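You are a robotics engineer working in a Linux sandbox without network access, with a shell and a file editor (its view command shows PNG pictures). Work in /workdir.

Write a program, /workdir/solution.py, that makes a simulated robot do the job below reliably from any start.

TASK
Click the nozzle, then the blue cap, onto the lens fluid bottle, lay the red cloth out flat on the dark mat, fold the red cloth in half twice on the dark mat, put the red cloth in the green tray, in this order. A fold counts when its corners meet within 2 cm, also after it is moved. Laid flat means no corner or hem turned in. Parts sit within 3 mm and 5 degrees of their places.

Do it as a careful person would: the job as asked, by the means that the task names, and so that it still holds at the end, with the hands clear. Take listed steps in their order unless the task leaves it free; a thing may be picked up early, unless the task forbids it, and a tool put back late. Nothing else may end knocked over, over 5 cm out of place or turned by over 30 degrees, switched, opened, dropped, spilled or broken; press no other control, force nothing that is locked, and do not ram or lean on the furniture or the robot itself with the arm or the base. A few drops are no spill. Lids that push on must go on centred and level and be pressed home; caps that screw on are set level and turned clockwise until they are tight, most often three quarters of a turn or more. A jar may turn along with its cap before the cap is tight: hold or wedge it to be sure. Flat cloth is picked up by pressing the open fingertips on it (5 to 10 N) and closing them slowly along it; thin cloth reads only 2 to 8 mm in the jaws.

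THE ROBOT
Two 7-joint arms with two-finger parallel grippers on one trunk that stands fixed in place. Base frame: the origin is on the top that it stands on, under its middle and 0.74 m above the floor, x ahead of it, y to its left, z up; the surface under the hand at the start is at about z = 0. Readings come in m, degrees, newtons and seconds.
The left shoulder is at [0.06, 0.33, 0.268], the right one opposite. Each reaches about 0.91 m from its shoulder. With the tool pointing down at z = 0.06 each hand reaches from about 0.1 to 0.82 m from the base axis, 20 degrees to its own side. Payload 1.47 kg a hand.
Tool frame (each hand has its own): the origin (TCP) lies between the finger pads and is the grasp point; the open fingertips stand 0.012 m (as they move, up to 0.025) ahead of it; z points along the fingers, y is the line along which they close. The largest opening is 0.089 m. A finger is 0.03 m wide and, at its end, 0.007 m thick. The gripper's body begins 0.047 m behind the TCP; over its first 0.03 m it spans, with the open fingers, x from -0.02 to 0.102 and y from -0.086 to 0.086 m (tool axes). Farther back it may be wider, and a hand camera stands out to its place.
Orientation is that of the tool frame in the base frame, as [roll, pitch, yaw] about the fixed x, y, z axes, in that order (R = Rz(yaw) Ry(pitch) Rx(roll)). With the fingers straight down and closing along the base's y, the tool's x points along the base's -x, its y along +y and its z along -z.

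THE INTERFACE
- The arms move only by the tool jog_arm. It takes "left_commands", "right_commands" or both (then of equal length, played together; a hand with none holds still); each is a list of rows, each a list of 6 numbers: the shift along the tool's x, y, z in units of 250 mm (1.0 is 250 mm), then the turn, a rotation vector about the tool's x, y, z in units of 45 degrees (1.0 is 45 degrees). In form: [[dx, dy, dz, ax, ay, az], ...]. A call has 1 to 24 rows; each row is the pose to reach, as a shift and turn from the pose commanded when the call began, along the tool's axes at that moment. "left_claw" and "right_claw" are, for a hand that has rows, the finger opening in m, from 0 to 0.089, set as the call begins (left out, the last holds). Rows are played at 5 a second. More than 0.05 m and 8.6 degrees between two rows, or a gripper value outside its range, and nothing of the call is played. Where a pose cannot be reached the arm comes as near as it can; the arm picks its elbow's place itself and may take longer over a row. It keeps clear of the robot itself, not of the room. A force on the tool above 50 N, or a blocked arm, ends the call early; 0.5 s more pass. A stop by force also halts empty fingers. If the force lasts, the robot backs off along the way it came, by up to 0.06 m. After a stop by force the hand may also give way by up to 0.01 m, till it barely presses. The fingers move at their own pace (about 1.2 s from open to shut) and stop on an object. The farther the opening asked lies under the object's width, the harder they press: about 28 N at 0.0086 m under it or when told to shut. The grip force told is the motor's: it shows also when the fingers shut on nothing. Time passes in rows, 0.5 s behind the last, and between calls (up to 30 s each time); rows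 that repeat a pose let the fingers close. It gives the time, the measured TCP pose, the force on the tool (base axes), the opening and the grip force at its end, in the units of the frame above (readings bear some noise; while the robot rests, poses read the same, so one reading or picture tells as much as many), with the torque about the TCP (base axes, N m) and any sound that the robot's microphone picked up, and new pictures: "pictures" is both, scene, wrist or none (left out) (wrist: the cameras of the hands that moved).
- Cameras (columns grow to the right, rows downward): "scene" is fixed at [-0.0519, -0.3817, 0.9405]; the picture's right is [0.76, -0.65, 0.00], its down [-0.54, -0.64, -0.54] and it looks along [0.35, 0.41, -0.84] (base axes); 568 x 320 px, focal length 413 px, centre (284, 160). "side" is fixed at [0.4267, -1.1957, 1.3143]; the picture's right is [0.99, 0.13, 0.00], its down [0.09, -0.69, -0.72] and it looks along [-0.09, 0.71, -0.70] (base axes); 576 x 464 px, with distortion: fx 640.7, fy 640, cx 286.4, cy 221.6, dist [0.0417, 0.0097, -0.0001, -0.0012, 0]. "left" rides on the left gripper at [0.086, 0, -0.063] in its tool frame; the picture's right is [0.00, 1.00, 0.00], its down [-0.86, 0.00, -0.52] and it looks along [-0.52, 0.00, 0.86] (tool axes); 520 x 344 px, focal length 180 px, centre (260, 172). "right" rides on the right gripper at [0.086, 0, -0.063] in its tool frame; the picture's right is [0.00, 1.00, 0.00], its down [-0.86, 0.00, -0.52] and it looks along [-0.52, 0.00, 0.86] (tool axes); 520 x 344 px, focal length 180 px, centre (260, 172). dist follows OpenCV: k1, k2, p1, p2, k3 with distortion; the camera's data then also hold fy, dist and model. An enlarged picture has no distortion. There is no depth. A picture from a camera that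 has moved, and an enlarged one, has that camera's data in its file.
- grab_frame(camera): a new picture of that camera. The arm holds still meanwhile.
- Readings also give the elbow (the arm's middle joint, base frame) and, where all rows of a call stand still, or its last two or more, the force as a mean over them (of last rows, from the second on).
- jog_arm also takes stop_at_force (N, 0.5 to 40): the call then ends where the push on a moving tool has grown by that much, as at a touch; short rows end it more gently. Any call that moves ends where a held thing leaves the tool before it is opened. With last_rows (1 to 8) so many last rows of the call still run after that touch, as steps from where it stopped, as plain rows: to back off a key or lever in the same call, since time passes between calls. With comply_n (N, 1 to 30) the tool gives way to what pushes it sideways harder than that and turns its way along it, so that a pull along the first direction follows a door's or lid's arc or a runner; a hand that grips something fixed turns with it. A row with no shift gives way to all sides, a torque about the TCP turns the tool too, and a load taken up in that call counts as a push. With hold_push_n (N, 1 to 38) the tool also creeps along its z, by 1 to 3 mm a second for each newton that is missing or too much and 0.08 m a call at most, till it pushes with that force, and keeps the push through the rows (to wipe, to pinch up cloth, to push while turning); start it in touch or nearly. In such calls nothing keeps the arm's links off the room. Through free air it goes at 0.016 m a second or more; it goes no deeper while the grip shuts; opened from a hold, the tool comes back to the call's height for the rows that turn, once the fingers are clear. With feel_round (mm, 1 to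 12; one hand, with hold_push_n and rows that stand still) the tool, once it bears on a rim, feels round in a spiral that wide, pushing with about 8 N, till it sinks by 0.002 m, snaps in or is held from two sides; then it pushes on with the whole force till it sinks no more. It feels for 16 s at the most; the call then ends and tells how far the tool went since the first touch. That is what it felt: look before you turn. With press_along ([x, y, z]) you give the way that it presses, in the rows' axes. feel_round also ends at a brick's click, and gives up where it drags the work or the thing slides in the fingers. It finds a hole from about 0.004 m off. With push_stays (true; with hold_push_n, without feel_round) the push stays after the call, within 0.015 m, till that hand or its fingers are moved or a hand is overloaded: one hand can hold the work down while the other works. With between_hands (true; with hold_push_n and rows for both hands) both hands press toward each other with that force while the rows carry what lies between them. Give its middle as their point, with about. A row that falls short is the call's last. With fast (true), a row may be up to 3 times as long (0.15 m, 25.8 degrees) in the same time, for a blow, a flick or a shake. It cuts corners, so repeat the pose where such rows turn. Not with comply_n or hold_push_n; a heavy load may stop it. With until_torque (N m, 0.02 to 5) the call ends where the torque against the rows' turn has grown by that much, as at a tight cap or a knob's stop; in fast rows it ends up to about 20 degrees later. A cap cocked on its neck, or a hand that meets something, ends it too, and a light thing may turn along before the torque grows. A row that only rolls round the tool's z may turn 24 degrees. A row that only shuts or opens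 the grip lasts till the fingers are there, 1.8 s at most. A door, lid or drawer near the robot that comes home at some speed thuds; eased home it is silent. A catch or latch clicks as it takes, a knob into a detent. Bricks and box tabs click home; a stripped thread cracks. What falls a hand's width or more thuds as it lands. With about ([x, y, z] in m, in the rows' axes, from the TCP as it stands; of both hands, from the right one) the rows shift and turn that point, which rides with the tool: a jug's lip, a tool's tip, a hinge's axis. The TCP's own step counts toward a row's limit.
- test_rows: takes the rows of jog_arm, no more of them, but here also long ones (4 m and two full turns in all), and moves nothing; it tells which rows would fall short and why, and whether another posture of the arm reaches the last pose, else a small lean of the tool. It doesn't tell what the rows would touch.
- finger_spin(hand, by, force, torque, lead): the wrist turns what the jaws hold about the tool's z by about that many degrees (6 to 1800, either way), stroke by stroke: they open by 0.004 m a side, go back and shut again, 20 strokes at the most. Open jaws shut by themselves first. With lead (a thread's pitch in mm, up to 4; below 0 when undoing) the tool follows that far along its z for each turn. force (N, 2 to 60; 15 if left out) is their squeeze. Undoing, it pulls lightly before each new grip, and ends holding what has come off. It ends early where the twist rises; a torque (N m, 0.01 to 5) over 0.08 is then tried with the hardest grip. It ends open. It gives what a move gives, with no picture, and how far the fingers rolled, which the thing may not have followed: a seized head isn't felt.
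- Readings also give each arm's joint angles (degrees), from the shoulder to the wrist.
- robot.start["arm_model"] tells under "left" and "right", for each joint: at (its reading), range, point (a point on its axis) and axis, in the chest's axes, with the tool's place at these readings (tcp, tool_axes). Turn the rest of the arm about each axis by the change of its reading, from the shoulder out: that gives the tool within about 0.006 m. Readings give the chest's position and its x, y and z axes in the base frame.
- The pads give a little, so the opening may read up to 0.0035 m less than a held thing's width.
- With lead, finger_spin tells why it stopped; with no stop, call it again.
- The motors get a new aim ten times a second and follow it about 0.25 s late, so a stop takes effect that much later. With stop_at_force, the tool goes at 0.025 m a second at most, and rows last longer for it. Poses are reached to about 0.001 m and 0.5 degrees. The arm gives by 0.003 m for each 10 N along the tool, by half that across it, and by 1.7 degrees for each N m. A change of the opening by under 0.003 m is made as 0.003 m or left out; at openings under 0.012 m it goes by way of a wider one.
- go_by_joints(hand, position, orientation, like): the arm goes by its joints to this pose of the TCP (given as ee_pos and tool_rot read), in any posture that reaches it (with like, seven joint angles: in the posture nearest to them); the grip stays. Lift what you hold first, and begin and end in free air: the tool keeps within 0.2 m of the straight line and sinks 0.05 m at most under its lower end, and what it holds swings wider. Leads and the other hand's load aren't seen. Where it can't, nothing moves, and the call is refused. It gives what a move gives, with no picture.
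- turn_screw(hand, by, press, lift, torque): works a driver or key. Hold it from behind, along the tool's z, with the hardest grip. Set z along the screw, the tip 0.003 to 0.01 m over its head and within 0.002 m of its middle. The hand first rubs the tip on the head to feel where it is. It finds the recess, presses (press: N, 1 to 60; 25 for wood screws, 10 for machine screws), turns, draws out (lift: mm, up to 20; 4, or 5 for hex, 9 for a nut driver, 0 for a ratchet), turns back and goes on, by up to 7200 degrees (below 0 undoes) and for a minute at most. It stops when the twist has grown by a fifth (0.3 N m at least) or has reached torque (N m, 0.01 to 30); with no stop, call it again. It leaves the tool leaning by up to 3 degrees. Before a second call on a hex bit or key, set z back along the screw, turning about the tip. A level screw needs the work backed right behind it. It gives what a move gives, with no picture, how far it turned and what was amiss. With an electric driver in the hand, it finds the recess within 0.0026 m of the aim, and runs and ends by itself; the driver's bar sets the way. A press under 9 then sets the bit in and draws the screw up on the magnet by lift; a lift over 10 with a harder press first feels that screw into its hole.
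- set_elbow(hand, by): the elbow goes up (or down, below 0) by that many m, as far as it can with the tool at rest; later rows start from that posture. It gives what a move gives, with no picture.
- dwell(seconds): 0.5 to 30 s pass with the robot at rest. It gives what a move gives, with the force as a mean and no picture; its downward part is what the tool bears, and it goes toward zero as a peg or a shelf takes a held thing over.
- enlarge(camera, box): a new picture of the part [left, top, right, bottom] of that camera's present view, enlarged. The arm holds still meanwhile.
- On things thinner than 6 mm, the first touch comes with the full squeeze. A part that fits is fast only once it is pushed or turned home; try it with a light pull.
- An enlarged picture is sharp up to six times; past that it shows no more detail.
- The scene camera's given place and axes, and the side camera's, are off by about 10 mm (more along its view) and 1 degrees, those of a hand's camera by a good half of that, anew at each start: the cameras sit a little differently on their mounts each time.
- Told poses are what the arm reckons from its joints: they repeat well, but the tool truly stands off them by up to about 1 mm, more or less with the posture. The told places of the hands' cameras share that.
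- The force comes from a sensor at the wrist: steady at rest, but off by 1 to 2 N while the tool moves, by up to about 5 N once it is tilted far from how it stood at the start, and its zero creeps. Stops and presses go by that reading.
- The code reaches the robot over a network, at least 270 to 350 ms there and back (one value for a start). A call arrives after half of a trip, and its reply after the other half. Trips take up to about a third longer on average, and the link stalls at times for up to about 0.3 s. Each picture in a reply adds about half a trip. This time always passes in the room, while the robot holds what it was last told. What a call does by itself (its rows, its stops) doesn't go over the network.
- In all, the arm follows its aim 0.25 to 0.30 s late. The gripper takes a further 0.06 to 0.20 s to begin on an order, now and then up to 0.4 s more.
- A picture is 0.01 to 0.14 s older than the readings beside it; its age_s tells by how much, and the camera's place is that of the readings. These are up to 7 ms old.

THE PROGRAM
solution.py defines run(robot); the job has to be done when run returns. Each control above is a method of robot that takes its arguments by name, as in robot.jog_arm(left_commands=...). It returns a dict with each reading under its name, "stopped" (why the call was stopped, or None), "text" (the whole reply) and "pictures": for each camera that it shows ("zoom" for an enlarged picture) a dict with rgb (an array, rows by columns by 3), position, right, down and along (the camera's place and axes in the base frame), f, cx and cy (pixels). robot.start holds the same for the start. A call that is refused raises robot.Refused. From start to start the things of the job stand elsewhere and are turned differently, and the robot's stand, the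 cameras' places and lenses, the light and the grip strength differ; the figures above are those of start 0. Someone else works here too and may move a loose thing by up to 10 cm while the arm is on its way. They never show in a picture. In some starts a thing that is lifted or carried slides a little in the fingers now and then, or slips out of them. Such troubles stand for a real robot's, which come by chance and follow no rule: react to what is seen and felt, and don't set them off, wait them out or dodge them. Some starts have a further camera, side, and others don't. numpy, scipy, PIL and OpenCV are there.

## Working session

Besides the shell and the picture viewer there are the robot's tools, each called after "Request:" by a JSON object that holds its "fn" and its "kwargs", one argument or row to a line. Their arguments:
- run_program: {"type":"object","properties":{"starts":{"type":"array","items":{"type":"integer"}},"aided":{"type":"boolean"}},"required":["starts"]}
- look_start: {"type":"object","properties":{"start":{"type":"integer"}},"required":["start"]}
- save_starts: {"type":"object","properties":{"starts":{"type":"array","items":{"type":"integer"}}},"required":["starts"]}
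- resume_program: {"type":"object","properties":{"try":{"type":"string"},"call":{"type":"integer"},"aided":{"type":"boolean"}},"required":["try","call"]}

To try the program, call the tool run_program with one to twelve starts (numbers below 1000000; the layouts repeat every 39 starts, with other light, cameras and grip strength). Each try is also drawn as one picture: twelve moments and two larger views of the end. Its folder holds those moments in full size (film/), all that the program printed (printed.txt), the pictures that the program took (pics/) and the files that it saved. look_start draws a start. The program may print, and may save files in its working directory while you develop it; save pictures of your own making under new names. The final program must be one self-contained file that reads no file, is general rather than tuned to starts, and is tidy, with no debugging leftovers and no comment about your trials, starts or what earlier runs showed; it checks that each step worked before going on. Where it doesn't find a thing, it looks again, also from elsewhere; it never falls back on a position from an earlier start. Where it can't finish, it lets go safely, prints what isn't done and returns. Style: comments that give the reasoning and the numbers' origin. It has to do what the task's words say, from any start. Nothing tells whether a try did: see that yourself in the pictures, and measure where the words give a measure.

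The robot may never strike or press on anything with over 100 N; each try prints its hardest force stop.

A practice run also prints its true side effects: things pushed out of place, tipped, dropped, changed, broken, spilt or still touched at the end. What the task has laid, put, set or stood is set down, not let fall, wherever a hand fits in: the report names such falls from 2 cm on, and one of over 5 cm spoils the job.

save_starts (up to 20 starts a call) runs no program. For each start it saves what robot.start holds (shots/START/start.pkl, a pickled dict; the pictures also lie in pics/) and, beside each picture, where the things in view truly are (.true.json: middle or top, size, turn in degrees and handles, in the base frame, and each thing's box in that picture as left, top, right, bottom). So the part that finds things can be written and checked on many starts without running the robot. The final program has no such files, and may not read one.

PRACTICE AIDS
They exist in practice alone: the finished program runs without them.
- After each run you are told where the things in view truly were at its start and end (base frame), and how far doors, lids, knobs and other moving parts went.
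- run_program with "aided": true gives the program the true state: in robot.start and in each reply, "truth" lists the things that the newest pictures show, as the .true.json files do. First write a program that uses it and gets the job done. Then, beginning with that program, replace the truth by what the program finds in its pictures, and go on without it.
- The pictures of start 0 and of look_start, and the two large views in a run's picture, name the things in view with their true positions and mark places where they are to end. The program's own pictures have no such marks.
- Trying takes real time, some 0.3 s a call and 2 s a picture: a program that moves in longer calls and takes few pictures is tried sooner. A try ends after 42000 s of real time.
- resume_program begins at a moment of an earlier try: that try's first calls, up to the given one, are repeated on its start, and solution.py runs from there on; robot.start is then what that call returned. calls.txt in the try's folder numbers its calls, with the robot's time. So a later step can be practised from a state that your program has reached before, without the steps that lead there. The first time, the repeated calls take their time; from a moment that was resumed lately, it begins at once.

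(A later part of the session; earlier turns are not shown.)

```bash
cd /workdir && wc -l dev/*.py && cat build.sh
```

```text
    37 dev/aid.py
    13 dev/aid2.py
    26 dev/aid3.py
   327 dev/assemble.py
   122 dev/bench.py
   184 dev/cloth.py
   176 dev/cloth_v2.py
   133 dev/clothsee.py
    40 dev/devtools.py
    23 dev/e1.py
    24 dev/e2.py
    24 dev/e3.py
    18 dev/e4.py
   302 dev/flatten.py
   284 dev/flatten_v2.py
   194 dev/fold.py
    86 dev/fold2x.py
   173 dev/fold_v2.py
    92 dev/lib0.py
   215 dev/motion.py
   410 dev/old_cloth.py
    34 dev/r10.py
    17 dev/r11.py
    46 dev/r12.py
     9 dev/r13.py
     3 dev/r6.py
     9 dev/r7.py
    27 dev/r8.py
    43 dev/r9.py
    21 dev/res.py
    75 dev/space.py
   137 dev/things.py
   221 dev/vision.py
    37 dev/x1.py
    18 dev/x2.py
    34 dev/x3.py
    56 dev/x4.py
   133 dev/x5.py
   110 dev/x6.py
    69 dev/x7.py
    34 dev/xbase.py
  4036 total
#!/bin/sh
cd /workdir; f=""; for p in "$@"; do f="$f dev/$p.py"; done; cat $f > solution.py; python3 -m py_compile solution.py
```

```bash
cd /workdir && cat dev/motion.py dev/bench.py
```

```text
import collections
import itertools

import cv2
import numpy as np
from scipy import ndimage, optimize
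from scipy.spatial.transform import Rotation

HANDS = ("left", "right")
OTHER = {"left": "right", "right": "left"}
SHOULDER = {"left": np.array([0.06, 0.33, 0.268]), "right": np.array([0.06, -0.33, 0.268])}
ROW_TIME = 0.2      # rows are played at 5 a second
MAX_ROWS = 24       # rows in one call
OPEN = 0.089        # largest opening of the jaws


class Failed(Exception):
    """A step did not work; the message says which."""


def unit(v):
    v = np.asarray(v, float)
    return v / max(np.linalg.norm(v), 1e-12)


def dist(a, b):
    return float(np.linalg.norm(np.subtract(a, b)))


def azimuth(v):
    return float(np.degrees(np.arctan2(v[1], v[0])))


def heading(degrees):
    return np.array([np.cos(np.radians(degrees)), np.sin(np.radians(degrees))])


def left_of(v):
    return np.array([-v[1], v[0]])


def wrap(degrees, period=360.0):
    return (degrees + period / 2) % period - period / 2


class Pose:
    """A pose of the tool: the TCP, the azimuth of the camera's side (yaw), and a lean.

    The yaw is not wrapped, so it also says which way round the wrist has to turn. The lean is a
    level vector, in degrees, toward which the fingers point away from straight down.
    """

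    def __init__(self, xy, z, yaw, lean=(0.0, 0.0)):
        self.p = np.array([xy[0], xy[1], z], float)
        self.yaw = float(yaw)
        self.lean = np.array(lean, float)

    @property
    def xy(self):
        return self.p[:2]

    @property
    def z(self):
        return self.p[2]

    @property
    def R(self):
        tip = Rotation.from_rotvec([self.lean[1], -self.lean[0], 0.0], degrees=True)
        return (tip * Rotation.from_euler("xyz", [180, 0, self.yaw], degrees=True)).as_matrix()

    @staticmethod
    def from_matrix(p, R, yaw_near):
        lean = unit(R[:2, 2]) * np.degrees(np.arccos(np.clip(-R[2, 2], -1, 1)))
        upright = Rotation.from_rotvec([-lean[1], lean[0], 0.0], degrees=True).as_matrix() @ R
        return Pose(p, p[2], yaw_near + wrap(azimuth(upright[:, 0]) - yaw_near), lean)

    def but(self, xy=None, z=None, yaw=None, lean=None):
        return Pose(self.xy if xy is None else xy, self.z if z is None else z,
                    self.yaw if yaw is None else yaw, self.lean if lean is None else lean)

    def toward(self, other, t):
        p = self.p + (other.p - self.p) * t
        return Pose(p, p[2], self.yaw + (other.yaw - self.yaw) * t,
                    self.lean + (other.lean - self.lean) * t)


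def arm_azimuth(hand, xy):
    return azimuth(np.asarray(xy)[:2] - SHOULDER[hand][:2])


def arm_radius(hand, xy):
    return dist(np.asarray(xy)[:2], SHOULDER[hand][:2])


def wrist_yaw(hand, xy, yaw, period=360.0):
    """The equal of this yaw that leaves the last joint nearest the middle of its range."""
    middle = arm_azimuth(hand, xy)
    return middle + wrap(yaw - middle, period)


def stretch(hand, pose):
    """Distance from shoulder to wrist centre (arm model: 0.247 m up the tool, 0.076 m inward)."""
    along = pose.R[:, 2]
    flange = pose.p - 0.247 * along - SHOULDER[hand]
    return float(np.linalg.norm(flange - 0.076 * unit(flange - along * (flange @ along))))


def within_reach(hand, pose):
    """The pose, leant outward or inward as far as the arm needs.

    By the arm model the wrist can be 0.135 to 0.649 m from the shoulder; these limits leave some bend.
    """
    outward = heading(arm_azimuth(hand, pose.xy)) * (1 if stretch(hand, pose) > 0.4 else -1)
    for lean in range(0, 70, 2):
        leant = pose.but(lean=pose.lean + outward * lean)
        if 0.155 < stretch(hand, leant) < 0.62:
            break
    return leant


class Arms:
    """The robot's two arms, moved in base coordinates."""

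    def __init__(self, robot):
        self.robot = robot
        self.reading = robot.start
        self.aim = {hand: self.measured(hand) for hand in HANDS}
        self.pushed = set()
        self.snaps = 0

    def note(self, reply):
        if "left_ee_pos" in reply:
            self.reading = reply
            self.snaps += reply["text"].count("snap")
        return reply

    def measured(self, hand):
        p = np.array(self.reading[hand + "_ee_pos"], float)
        R = Rotation.from_euler("xyz", self.reading[hand + "_tool_rot"], degrees=True).as_matrix()
        # The last joint tells which turn the wrist is on; the two arms are mirror images.
        joint = self.reading[hand + "_joint angles"][6]
        return Pose.from_matrix(p, R, arm_azimuth(hand, p) + (joint if hand == "left" else -joint))

    def opening(self, hand):
        return self.reading[hand + "_grip_width"]

    def force(self, hand):
        return np.array(self.reading[hand + "_contact_force"], float)

    def rows(self, hand, poses):
        p, R = self.aim[hand].p, self.aim[hand].R
        return [[*map(float, R.T @ (pose.p - p) / 0.25),
                 *map(float, Rotation.from_matrix(R.T @ pose.R).as_rotvec(degrees=True) / 45)]
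                for pose in poses]

    def play(self, paths, claw=None, **options):
        """Play equally long lists of poses, one a row. True if they were all reached."""
        for first in range(0, len(next(iter(paths.values()))), MAX_ROWS):
            call = dict(options)
            for hand, path in paths.items():
                call[hand + "_commands"] = self.rows(hand, path[first:first + MAX_ROWS])
                if claw is not None and first == 0:
                    call[hand + "_claw"] = float(claw[hand] if isinstance(claw, dict) else claw)
            reply = self.note(self.robot.jog_arm(**call))
            cut = bool(reply["stopped"]) or "out of reach" in reply["text"]
            for hand, path in paths.items():
                # A held push leaves the commanded pose deeper than the tool, by an untold amount;
                # the two agree again once the tool has been moved into free air.
                last = path[first:first + MAX_ROWS][-1]
                if "hold_push_n" in options:
                    self.pushed.add(hand)
                    last = self.measured(hand)
                elif hand in self.pushed and last.z > self.aim[hand].z + 0.01:
                    self.pushed.remove(hand)
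                    last = self.measured(hand)
                self.aim[hand] = self.measured(hand) if cut else last
            if cut:
                return False
        return True

    def move(self, goals, speed=0.22, turn=40.0, rest=0, **options):
        """Go through poses (a pose or a list for each hand) in straight lines, the hands in step."""
        goals = {hand: goal if isinstance(goal, list) else [goal] for hand, goal in goals.items()}
        paths = {hand: [self.aim[hand]] for hand in goals}
        for leg in zip(*goals.values()):
            starts = [path[-1] for path in paths.values()]
            seconds = max(max(dist(a.p, b.p) / speed, (abs(a.yaw - b.yaw) + dist(a.lean, b.lean)) / turn)
                          for a, b in zip(starts, leg))
            count = max(1, int(np.ceil(seconds / ROW_TIME)))
            for path, a, b in zip(paths.values(), starts, leg):
                path += [a.toward(b, step / count) for step in range(1, count + 1)]
        done = self.play({hand: path[1:] + path[-1:] * rest for hand, path in paths.items()}, **options)
        if not done and "left the tool" in self.reading["text"] and all(len(goal) == 1 for goal in goals.values()):
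            # The robot also says so when fingers merely come off a thing; the grips are checked afterwards.
            return self.move(goals, speed, turn, rest, **options)
        return done

    def swing(self, hand, pose):
        """Go through free air by the joints, to the posture with the elbow straight up.

        Left to themselves over many moves, the elbows wander outward until they meet a wall.
        """
        side = 1 if hand == "right" else -1
        bearing, radius = arm_azimuth(hand, pose.xy), arm_radius(hand, pose.xy)
        # Shoulder, elbow and wrist pitch need only be rough; these hold for a hand held high.
        like = [side * bearing, 170 * (radius - 0.47), 0, 195 - 190 * radius, 0, 75, side * (bearing - pose.yaw)]
        turn = Rotation.from_matrix(pose.R).as_euler("xyz", degrees=True)
        reply = self.note(self.robot.go_by_joints(hand=hand, position=pose.p.tolist(), orientation=turn.tolist(),
                                                  like=[float(angle) for angle in like]))
        self.aim[hand] = self.measured(hand)
        self.pushed.discard(hand)
        return not reply["stopped"]

    def stay(self, hands, rows=1, **options):
        return self.play({hand: [self.aim[hand]] * rows for hand in hands}, **options)

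FINGERTIP = 0.025   # nearly shut, the fingertips stand this far ahead of the TCP
CLEAR = 0.20        # at this height the fingers pass over everything on the table
# Views of the table before the robot (hand, place and height of the camera, yaw), each wrist turned three ways.
SURVEY = (("right", (0.36, 0.0), 0.36, -80), ("right", (0.26, -0.03), 0.40, 10), ("right", (0.28, 0.03), 0.42, 100),
          ("left", (0.38, 0.18), 0.45, 0), ("left", (0.36, 0.12), 0.36, -100), ("left", (0.38, 0.25), 0.40, 90))


def by_fingertips(hand, xy, yaw, lean=(0.0, 0.0)):
    """The pose whose shut fingertips touch the table at xy."""
    pose = within_reach(hand, Pose(xy, FINGERTIP, wrist_yaw(hand, xy, yaw), lean))
    return pose.but(xy=pose.xy - FINGERTIP * pose.R[:2, 2])


def astride(hand, xy, yaw, lean=(0.0, 0.0)):
    """The pose whose open fingertips touch the table to both sides of xy.

    For reach it may only lean along the gap between them, or one finger would stay in the air. It
    then stands on the fingers' rear corners, 15 mm from their middle, so it goes forward for that.
    """
    yaw = wrist_yaw(hand, xy, yaw)
    for more in sorted(range(-39, 40, 3), key=abs):
        pose = Pose(xy + heading(yaw) * np.clip(more / 600, -0.01, 0.01), FINGERTIP, yaw, lean + heading(yaw) * more)
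        pose = pose.but(xy=pose.xy - FINGERTIP * pose.R[:2, 2])
        if 0.148 < stretch(hand, pose) < 0.635:
            return pose
    return Pose(xy, FINGERTIP, yaw, lean)


class Bench(Arms):
    """The arms with their cameras, and what they have found out about the table."""

    def __init__(self, robot):
        super().__init__(robot)
        self.room = Room()
        self.mounts = {hand: np.zeros(6) for hand in HANDS}
        # Where a hand waits: high, on its own side, out of the other hand's way and view.
        self.parking = {"left": Pose((0.26, 0.48), 0.28, 10), "right": Pose((0.33, -0.27), 0.30, 0)}

    def go(self, hand, pose):
        """Take an empty hand to a pose high over the table, with its fingers open."""
        if self.aim[hand].z < CLEAR - 0.01 or self.opening(hand) < OPEN - 0.005:
            self.move({hand: self.aim[hand].but(z=max(CLEAR, self.aim[hand].z))}, claw=OPEN)
        try:
            self.swing(hand, pose)
        except self.robot.Refused:
            self.move({hand: within_reach(hand, pose)}, rest=1)

    def park(self, hand):
        if dist(self.aim[hand].p, self.parking[hand].p) > 0.01:
            self.go(hand, self.parking[hand])

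    def picture(self, hand):
        """A new picture. The camera's told place strays from the told tool by a millimetre, so it is worked out anew."""
        data = self.note(self.robot.grab_frame(camera=hand))["pictures"][hand]
        pose = self.measured(hand)
        return Picture({**data, "position": pose.p + pose.R @ CAMERA_IN_TOOL}, self.mounts[hand])

    def close_up(self, hand, picture, points, border=8):
        """An enlarged picture of the part of the present view that holds these points."""
        pixels = picture.project(points)
        low = np.maximum(pixels.min(axis=0) - border, 0)
        high = np.minimum(pixels.max(axis=0) + border, picture.rgb.shape[1::-1])
        box = [int(edge) for edge in (*low, *high)]
        data = self.robot.enlarge(camera=hand, box=box)["pictures"]["zoom"]
        return Picture({**data, "position": picture.data["position"]}, self.mounts[hand])

    def look(self, hand, xy, height, yaw):
        self.park(OTHER[hand])
        self.go(hand, camera_over(hand, xy, height, yaw))
        return self.picture(hand)

    def survey(self):
        """Find the mat and the tray, and calibrate both hand cameras on the mat's edges."""
        self.park("left")
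        views = []
        for aside in (0.0, -0.06, 0.06):
            for hand, (x, y), height, yaw in SURVEY:
                views.append((hand, self.look(hand, (x, y + aside), height, yaw).data))
            mat = find_mat([Picture(data) for _, data in views])
            if mat is not None:
                mounts, mat, error = calibrate(views, mat)
                LOG("CALIB", error, mat.middle, mat.size, mounts)  #DEV
                if error < 0.6:
                    self.mounts, self.room.mat = mounts, mat
                    self.parking["left"] = Pose((0.26, max(0.48, mat.middle[1] + 0.36)), 0.28, 10)
                    return self.find_tray()
        raise Failed("the dark mat is nowhere in sight")

    def find_tray(self):
        """Look for the tray beside the mat, and measure it from straight above."""
        mat = self.room.mat
        around = mat.middle + (0.1, -0.35) if self.room.tray is None else self.room.tray.middle
        for turn in (0, 0, -30, 30, 0):
            tray = spot_tray(self.look("right", around, 0.42, turn), mat)
            if tray is None:
                around = around + (-0.06, turn / 200)
            elif dist(tray.middle, around) < 0.07 and np.abs(tray.size - TRAY_SIZE).max() < 0.012:
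                self.room.tray = Rectangle(tray.middle, tray.yaw, (TRAY_SIZE, TRAY_SIZE))
                LOG("TRAY", tray.middle, tray.yaw, tray.size, tr(self, "green tray"))  #DEV
                return
            else:
                around = np.minimum(tray.middle, mat.middle + 0.2)
        # With the cloth over its rim the tray can't be measured, and its last place stands.
        if self.room.tray is None:
            raise Failed("the green tray is nowhere in sight")

    def touch(self, hand, pose, thickness=0.012):
        """Lower the hand at this place until the fingertips meet what lies there, no thicker than told."""
        # The force reading wavers while the tool moves, so a stop in mid-air is no touch.
        for _ in range(3):
            self.move({hand: pose.but(z=FINGERTIP - 0.02)}, speed=0.025, stop_at_force=3)
            if self.aim[hand].z < FINGERTIP + thickness:
                return True
        return False

    def shift(self, hands, by=(0.0, 0.0), up=0.0, **options):
        return self.move({hand: self.aim[hand].but(xy=self.aim[hand].xy + by, z=self.aim[hand].z + up)
                          for hand in hands}, **options)

    def rise(self, hands, z=CLEAR, **options):
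        return self.move({hand: within_reach(hand, self.aim[hand].but(z=z)) for hand in hands}, **options)
```

```bash
cd /workdir && cat dev/cloth.py dev/fold.py
```

```text
def midpoint(poses):
    return (poses["left"].xy + poses["right"].xy) / 2


def bearing(poses):
    """Azimuth of the line from the right hand to the left."""
    return azimuth(poses["left"].xy - poses["right"].xy)


def width(poses):
    return dist(poses["left"].xy, poses["right"].xy)


def carried(poses, middle, z, turn=0.0, wider=0.0):
    """Two hands moved as one body: turned about their middle, which goes to a new place."""
    spin = np.array([heading(turn), left_of(heading(turn))]).T
    offsets = {hand: spin @ (pose.xy - midpoint(poses)) for hand, pose in poses.items()}
    return {hand: Pose(middle + offsets[hand] + unit(offsets[hand]) * wider / 2, z, pose.yaw + turn, spin @ pose.lean)
            for hand, pose in poses.items()}


def tipped(pose, lean, height):
    """The hand leant further about its fingertips, which go to this height."""
    leant = pose.but(lean=pose.lean + lean)
    p = np.array([*(pose.p + FINGERTIP * pose.R[:, 2])[:2], height]) - FINGERTIP * leant.R[:, 2]
    return leant.but(xy=p, z=p[2])


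def upright(poses):
    return {hand: pose.but(lean=(0, 0)) for hand, pose in poses.items()}


def eased(poses):
    """Two-hand poses, leant as far as the arms need to reach them and to keep clear of each other."""
    poses = {hand: within_reach(hand, pose) for hand, pose in poses.items()}
    right, left = poses["right"], body("left", poses["left"])
    # The mat lies before the left shoulder, so it is the right wrist that has to keep back.
    for lean in range(0, 25, 3):
        leant = tipped(right, heading(arm_azimuth("right", right.xy) + 25) * lean, right.z + FINGERTIP * right.R[2, 2])
        if gap(left, body("right", leant)) > 0.008:
            break
    return {"left": poses["left"], "right": leant}


def above(poses):
    """Where hands come to their grips and leave them: high over them, and two hands 6 cm farther apart."""
    if len(poses) == 2:
        return eased(carried(poses, midpoint(poses), CLEAR, wider=0.06))
    return {hand: within_reach(hand, pose.but(z=CLEAR)) for hand, pose in poses.items()}


def by_hand(steps):
    """A list of two-hand poses as two lists of poses."""
    steps = [eased(step) for step in steps]
    return {hand: [step[hand] for step in steps] for hand in HANDS}


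def strain(poses):
    """A small cost for leaning and for wrists far from the middle of their range, in m of room."""
    return sum(np.linalg.norm(pose.lean) / 5000 + abs(pose.yaw - arm_azimuth(hand, pose.xy)) / 100000
               for hand, pose in poses.items())


class ClothWork:
    """What all work on the cloth needs: seeing it, pinching it and letting it go."""

    def __init__(self, bench):
        self.bench, self.room = bench, bench.room

    def view(self, tag=""):
        """The cloth's shape, from above and enlarged."""
        bench, mat = self.bench, self.room.mat
        around = self.room.things["cloth"]
        for turn in (20, -25, 70, 0):
            hand = "right" if around[1] < mat.middle[1] - 0.24 else "left"
            yaw = arm_azimuth(hand, around) + (turn if hand == "left" else -turn)
            picture = bench.look(hand, around, 0.42, yaw)
            shape = find_cloth(picture, around, 0.4, 0.002)
            if shape is None:
                around = mat.middle if hand == "right" else mat.middle - (0.1, 0.45)
                continue
            around = self.room.things["cloth"] = shape.middle
            if shape.whole:
                break
        if shape is None:
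            raise Failed("the red cloth is nowhere in sight")
        picture = bench.close_up(hand, picture, at_height(shape.line, 0.002))
        shape = find_cloth(picture, shape.middle, 0.26) or shape
        label(self, shape, picture, hand, tag)  #DEV
        return shape

    def hover(self, poses):
        """Bring the hands over their grips, each from its outer side; a hand with none waits aside."""
        bench = self.bench
        for hand in HANDS:
            if hand not in poses or (hand == "right" and dist(bench.aim[hand].xy, poses.get("left", poses[hand]).xy) < 0.3):
                bench.park(hand)
        for hand, pose in sorted(above(poses).items()):
            bench.go(hand, pose)

    def set_on(self, poses, opening, thickness=0.012):
        """Set the fingertips, opened so far, on the cloth."""
        self.bench.move({hand: pose.but(z=0.05) for hand, pose in poses.items()}, claw=opening, rest=1)
        for hand, pose in poses.items():
            self.bench.touch(hand, pose, thickness)

    def nip(self, poses, opening, push, rows):
        """Set the open fingertips on the cloth, press for so many rows, and shut them; returns the hands that hold it."""
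        self.set_on(poses, opening)
        if rows:
            self.bench.stay(poses, rows, hold_push_n=push)
        self.bench.stay(poses, 2, hold_push_n=push, claw=0.0055)
        return self.shut(poses)

    def pinch(self, poses):
        """Pinch up the top layer of cloth under each hand; returns the hands that hold it.

        Shut before the push has built up, the fingers take only the top layer. A hand that gets
        nothing tries once more: wider, firmer and a little farther in.
        """
        self.hover(poses)
        held = self.nip(poses, 0.045, 6, 0)
        empty = {hand: pose.but(xy=pose.xy + 0.007 * unit(self.room.things["cloth"] - pose.xy))
                 for hand, pose in poses.items() if hand not in held}
        if empty:
            self.nip(empty, 0.06, 9, 2)
        return self.holding(poses)

    def gather(self, poses, opening, draw, push=7.0, thickness=0.012):
        """Pinch up all layers under each hand; returns the hands that hold them.

        Under a firm push the fingers draw all layers in alike, till they stand as nested ridges.
        The rest of the way is shut off the table, where no layer can be pushed out underneath.
        """
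        bench = self.bench
        self.hover(poses)
        self.set_on(poses, opening, thickness)
        bench.stay(poses, 3, hold_push_n=push)
        for gap_now in np.linspace(opening, opening - draw, 5)[1:]:
            bench.move({hand: pose.but(z=bench.aim[hand].z) for hand, pose in poses.items()},
                       rest=1, hold_push_n=push, claw=gap_now)
        bench.shift(poses, up=0.006, speed=0.05, rest=1)
        return self.shut(poses)

    def shut(self, hands):
        self.bench.stay(hands, claw=0.0)
        self.bench.shift(hands, up=0.02, speed=0.1, rest=1)
        LOG("PINCH", [(h, self.bench.opening(h), self.bench.reading[h + "_grasp_force"]) for h in hands])  #DEV
        return self.holding(hands)

    def holding(self, hands):
        # One layer of cloth reads about 1 mm in the jaws.
        return [hand for hand in hands if self.bench.opening(hand) > 0.0006]

    def unpinch(self, hands, way=(0.0, 0.0), over=0.004, opening=0.055):
        """Open under a light push, the rear finger standing still: that draws the ridge out flat again."""
        bench, goals = self.bench, {}
        bench.move({hand: bench.aim[hand].but(z=FINGERTIP + over) for hand in hands}, speed=0.1)
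        bench.stay(hands, 2, hold_push_n=5)
        for hand in hands:
            pose = bench.aim[hand]
            jaws = heading(pose.yaw + 90)
            goals[hand] = pose.but(xy=pose.xy + jaws * np.clip(0.04 * jaws @ way, -0.025, 0.025))
        bench.move(goals, speed=0.03, rest=2, claw=opening, hold_push_n=5)
        self.withdraw(hands)

    def withdraw(self, hands):
        self.bench.shift(hands, up=0.04, speed=0.1)
        self.bench.move(above({hand: self.bench.aim[hand] for hand in hands}), claw=OPEN)

    def grip_room(self, poses):
        """The least room that the hands have at these grips and on their way down to them."""
        room = self.room.margin(poses)
        return min(room, self.room.margin(above(poses)) + 0.005) if room > -0.01 else room

    def path_room(self, steps):
        """The least room that the hands, and the cloth that hangs between them, have along a path."""
        room = []
        for step in steps:
            line = np.linspace(step["left"].xy, step["right"].xy, 12)
            near = np.linalg.norm(line - self.room.things["bottle"], axis=1).min()
            room += [self.room.margin(eased(step)), near - 0.05 if step["left"].z < 0.35 else 1]
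        return min(room)


class Folder(ClothWork):
    """Folds the flat cloth twice and takes it to the tray.

    Each fold pinches the middle line at both ends and lifts it: the halves then hang face to face,
    corner on corner, and are drawn down onto the mat together.
    """

    def fold_path(self, poses, ridge, end, thickness, tilt):
        """Two-hand poses that lift a pinched ridge, turn it to an azimuth and lay it down at `end`.

        Where the layers bend out of the jaws, the upper ones take the shorter way and so stick out
        behind. The fingers are therefore tipped back at the end, which lessens that bend.
        """
        way, turn, middle = heading(ridge - 90), wrap(ridge - bearing(poses)), midpoint(poses)
        hang = [carried(poses, middle + (end - way * 0.235 - middle) * t, 0.20, turn * t) for t in np.linspace(0, 1, 4)]
        # The fingertips' distance before the ridge's last place, their height and their share of the tilt.
        lay = ((0.235, 0.165, 0), (0.225, 0.135, 0), (0.16, 0.115, 0), (0.065, thickness + 0.03, 1), (0.022, thickness + 0.003, 1))
        return hang, [{hand: tipped(pose, -way * tilt * share, height)
                       for hand, pose in carried(poses, end - way * before, 0, turn).items()} for before, height, share in lay]

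    def lay_fold(self, poses, ridge, end, thickness, tilt):
        bench, way = self.bench, heading(ridge - 90)
        hang, lay = self.fold_path(poses, ridge, end, thickness, tilt)
        bench.move(by_hand(hang + lay[:1]), speed=0.1, turn=25, rest=3)
        offsets(self, "hung", way)  #DEV
        bench.move(by_hand(lay[1:]), speed=0.12, turn=30, rest=1)
        offsets(self, "laid", way)  #DEV
        # Going on a little with the jaws ajar, the rear finger brushes the ridge down.
        bench.stay(HANDS, 2, claw=0.022)
        brush = {hand: pose.but(xy=pose.xy + way * 0.033, z=pose.z + 0.004) for hand, pose in lay[-1].items()}
        bench.move(by_hand([brush, carried(brush, midpoint(brush), 0.09)]), speed=0.08)
        bench.move(above(carried(hang[-1], midpoint(brush), CLEAR)))
        offsets(self, "released", way)  #DEV
        self.room.things["cloth"] = end - way * SIDE / 4
        return way

    def strip_places(self):
        """Ridge azimuths and places for the first fold that keep the strip on the mat and free, best first."""
        mat, places = self.room.mat, []
        # The strip is left aslant, so that for the second fold the hands stand side by side.
        for ridge in (105, 115, 125, 133):
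            for middle in mat.middle + np.mgrid[-0.04:0.09:0.02, -0.09:0.08:0.02].reshape(2, -1).T:
                strip = Rectangle(middle, ridge, (SIDE, SIDE / 2))
                rim = np.linspace(strip.corners(), np.roll(strip.corners(), 1, axis=0), 6)
                if mat.outside(rim).max() < -0.015 and self.room.tray.outside(rim).min() > 0.025 \
                        and strip.outside(self.room.things["bottle"]) > 0.06:
                    places.append((dist(middle, (0.41, 0.14)) + abs(ridge - 125) / 300, ridge, middle))
        return [(ridge, middle + heading(ridge - 90) * SIDE / 4) for _, ridge, middle in sorted(places, key=lambda p: p[0])]

    def plan_strip(self, shape):
        """Grips, ridge azimuth and place for the first fold, or None."""
        grips = []
        for side in range(4):
            start, end = shape.lane(side, 0.5)
            across = unit(end - start)
            first, last = shape.span(start, end)
            ends = [start + across * run for run in (last - 0.015, first + 0.015)]
            for flips in ((0, 180), (180, 180), (0, 0), (180, 0)):
                poses = {hand: astride(hand, xy, azimuth(across) + flip) for hand, xy, flip in zip(HANDS, ends, flips)}
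                if abs(wrap(azimuth(across) - 115)) < 70 and self.grip_room(poses) > 0.002:
                    grips.append(poses)
        for ridge, end in self.strip_places():
            for poses in sorted(grips, key=lambda poses: abs(wrap(bearing(poses) - ridge))):
                hang, lay = self.fold_path(poses, ridge, end, 0.006, 0)
                if self.path_room([lay[-1], lay[0], lay[2], hang[0]]) > 0.004:
                    return poses, ridge, end
        return None

    def fold_once(self, shape):
        """Fold the flat cloth to a strip; returns the direction of its closed edge, or None."""
        plan = self.plan_strip(shape)
        if plan is None:
            return None
        poses, ridge, end = plan
        LOG("FOLD1", ridge, end, round(bearing(poses))); sort_corners(self, shape, poses)  #DEV
        mark(self, [p.xy for p in poses.values()], "fold1")  #DEV
        self.hover(poses)
        if len(self.nip(poses, 0.05, 6, 3)) < 2:
            self.unpinch(HANDS)
            return None
        self.bench.move(carried(poses, midpoint(poses), 0.10), speed=0.1, rest=1)
        return self.lay_fold(carried(poses, midpoint(poses), 0.10, wider=0.003), ridge, end, 0.006, 0)

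    def plan_packet(self, poses, tilt):
        """Ridge azimuth and place for the second fold, so that the packet faces a free way to the tray."""
        mat, tray, options = self.room.mat, self.room.tray, []
        for ridge in range(-10, 50, 5):
            way = heading(ridge - 90)
            for middle in mat.middle + np.mgrid[-0.10:0.14:0.03, -0.15:0.12:0.03].reshape(2, -1).T:
                packet = Rectangle(middle, ridge, (SIDE / 2, SIDE / 2))
                end, course = middle + way * SIDE / 4, azimuth(tray.middle - middle)
                route = np.linspace(middle - way * 0.12, tray.middle, 12)
                if mat.outside(packet.corners()).max() > -0.015 or tray.outside(end) < 0.09 or mat.outside(route[0]) > 0:
                    continue
                near = np.linalg.norm(route - self.room.things["bottle"], axis=1).min()
                cost = abs(wrap(course - azimuth(way))) + 0.5 * abs(wrap(course - tray.yaw, 90)) \
                    + 40 * dist(middle, tray.middle) + 2000 * max(0, 0.14 - near) + 1.3 * max(0, 25 - ridge)
                options.append((cost, ridge, end))
        for cost, ridge, end in sorted(options, key=lambda option: option[0]):
            hang, lay = self.fold_path(poses, ridge, end, 0.012, tilt)
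            brush = {hand: pose.but(xy=pose.xy + heading(ridge - 90) * 0.033) for hand, pose in lay[-1].items()}
            if all(self.path_room([step]) > 0.002 for step in [brush] + lay[::-1] + hang):
                LOG("PACKET cost %.0f" % cost, ridge, end, "turn %.0f" % wrap(azimuth(tray.middle - end) - ridge + 90), "tilt", tilt)  #DEV
                return ridge, end, 0.012, tilt
        return None

    def fold_again(self, shape, closed):
        """Fold the strip to a packet; returns the direction of the new closed edge, or None."""
        start, end = max((shape.lane(side, 0.5) for side in range(4)), key=lambda lane: unit(lane[1] - lane[0]) @ closed)
        across = unit(end - start)
        first, last = shape.span(start, end)
        options = []
        for lean, flip in np.ndindex(6, 2):
            # The hands stand only 0.11 m apart, so they lean away from each other.
            poses = {"left": astride("left", start + across * (last - 0.015), azimuth(across), -across * (4 + 4 * lean)),
                     "right": astride("right", start + across * (first + 0.016), azimuth(across) + 180 * flip, across * (1 + lean))}
            room = self.grip_room(poses)
            options.append((min(room, 0.008) - lean / 1000 + flip / 2000, room, poses))
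        _, room, poses = max(options, key=lambda option: option[0])
        plan = next(filter(None, (self.plan_packet(poses, tilt) for tilt in (V.pick("tilt", (25, 42)), 15, 0))), None)
        LOG("FOLD2", "room %.3f" % room, "lean", [p.lean.round() for p in poses.values()], "ridge %.0f" % azimuth(across), "width %.3f" % (last - first)); sort_corners(self, shape, poses)  #DEV
        if room < -0.003 or plan is None:
            return None
        mark(self, [p.xy for p in poses.values()], "fold2")  #DEV
        self.gather(poses, *V.pick("grip2", ((0.069, 0.038), (0.074, 0.043))))
        # Two nested ridges read about 3.6 mm; one alone reads 2 mm, and a stiff piece wedged across the jaws 10 mm.
        if not all(0.0026 <= self.bench.opening(hand) < 0.006 for hand in HANDS):
            self.unpinch(HANDS, over=0.006, opening=0.066)
            return None
        self.bench.move(carried(poses, midpoint(poses), 0.085), speed=0.08, rest=1)
        offsets(self, "tent", -left_of(across))  #DEV
        return self.lay_fold(poses, *plan)

    def tray_path(self, grip, front, length, goal=None):
        """Poses that draw a packet, held at its front and so long behind the grip, low over the tray's rim."""
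        tray, way = self.room.tray, unit(self.room.tray.middle - grip.xy)
        turn, path = wrap(azimuth(way) - azimuth(front)), []
        if goal:  #DEV
            return [grip.but(xy=grip.xy + front * run, z=z) for run, z in ((0.02, 0.06), (0.05, 0.09), (goal - 0.02, 0.06), (goal, 0.045))], front  #DEV
        for xy in np.linspace(grip.xy, tray.middle + way * (length / 2 - 0.008), 16)[1:]:
            # Lower than 0.08 m the packet snags on the rim and takes the light tray along.
            run, coming = dist(xy, grip.xy), (xy - tray.middle) @ way < 0
            z = min(0.05 + run * 0.6, np.interp(tray.outside(xy), (-0.1, -0.04), (0.05, 0.10)) if coming else 0.05)
            path.append(self.room.off_wall("right", Pose(xy, z, grip.yaw + turn * (1 - np.exp(-run / 0.1)))))
        return path[:-1] + [path[-1].but(z=0.045)], way

    def to_tray(self, shape, front, how, goal=None):
        """Take the packet by the middle of its closed edge and draw it into the tray."""
        bench, hand = self.bench, "right"
        side = max(range(4), key=lambda side: unit(np.diff(shape.lane(side, 0.5), axis=0)[0]) @ front)
        back, edge = shape.lane(side, 0.5 if how == "V" else 0.6 if how[1] == "c" else 0.4)
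        front = unit(edge - back)
        first, last = shape.span(back, edge)
        opening, options = 0.045, []
        for turn in (90, -90) if how == "V" else (0, 180):
            if how == "V":
                pose = astride(hand, back + front * (last - 0.0165), azimuth(front) + turn, -front * 6)
                shut = pose.but(xy=pose.xy - front * (opening - 0.0055) / 2)
            else:
                pose = shut = astride(hand, back + front * (last - 0.014), azimuth(front) + turn)
            path, way = self.tray_path(shut, front, (shut.xy - back) @ front - first, goal)
            options.append((min(self.room.margin({hand: step}) for step in [pose] + path), pose, shut, path, way))
        room, pose, shut, path, way = max(options, key=lambda option: option[0])
        mark(self, [pose.xy], "carry " + how); LOG("CARRY", how, goal, "room %.3f" % room)  #DEV
        if room < -0.005:
            return False
        offsets(self, "c0", front)  #DEV
        if how == "V":
            self.hover({hand: pose})
            self.set_on({hand: pose}, opening, 0.018)
            bench.stay([hand], 3, hold_push_n=7)
            for share in (0.25, 0.5, 0.75, 1.0):
                bench.move({hand: pose.toward(shut, share).but(z=bench.aim[hand].z)},
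                           rest=1, hold_push_n=7, claw=opening - share * (opening - 0.0055))
            held = self.shut([hand])
        else:
            held = self.gather({hand: pose}, 0.069, 0.038, 7.0, 0.018)
        if not held:
            self.unpinch([hand])
            return False
        offsets(self, "c1", front)  #DEV
        bench.move({hand: path}, speed=0.06, rest=1)
        offsets(self, "c2", way)  #DEV
        if how == "V":
            bench.stay([hand], 2, claw=0.022)
            clear = path[-1].but(xy=path[-1].xy + way * 0.015, z=0.05)
            bench.move({hand: [self.room.off_wall(hand, step) for step in (clear, clear.but(z=CLEAR))]}, speed=0.1)
        else:
            self.unpinch([hand], over=0.009 if goal else 0.013, opening=0.066)
        offsets(self, "c3", way)  #DEV
        self.room.things["cloth"] = path[-1].xy - way * 0.06
        return True
```

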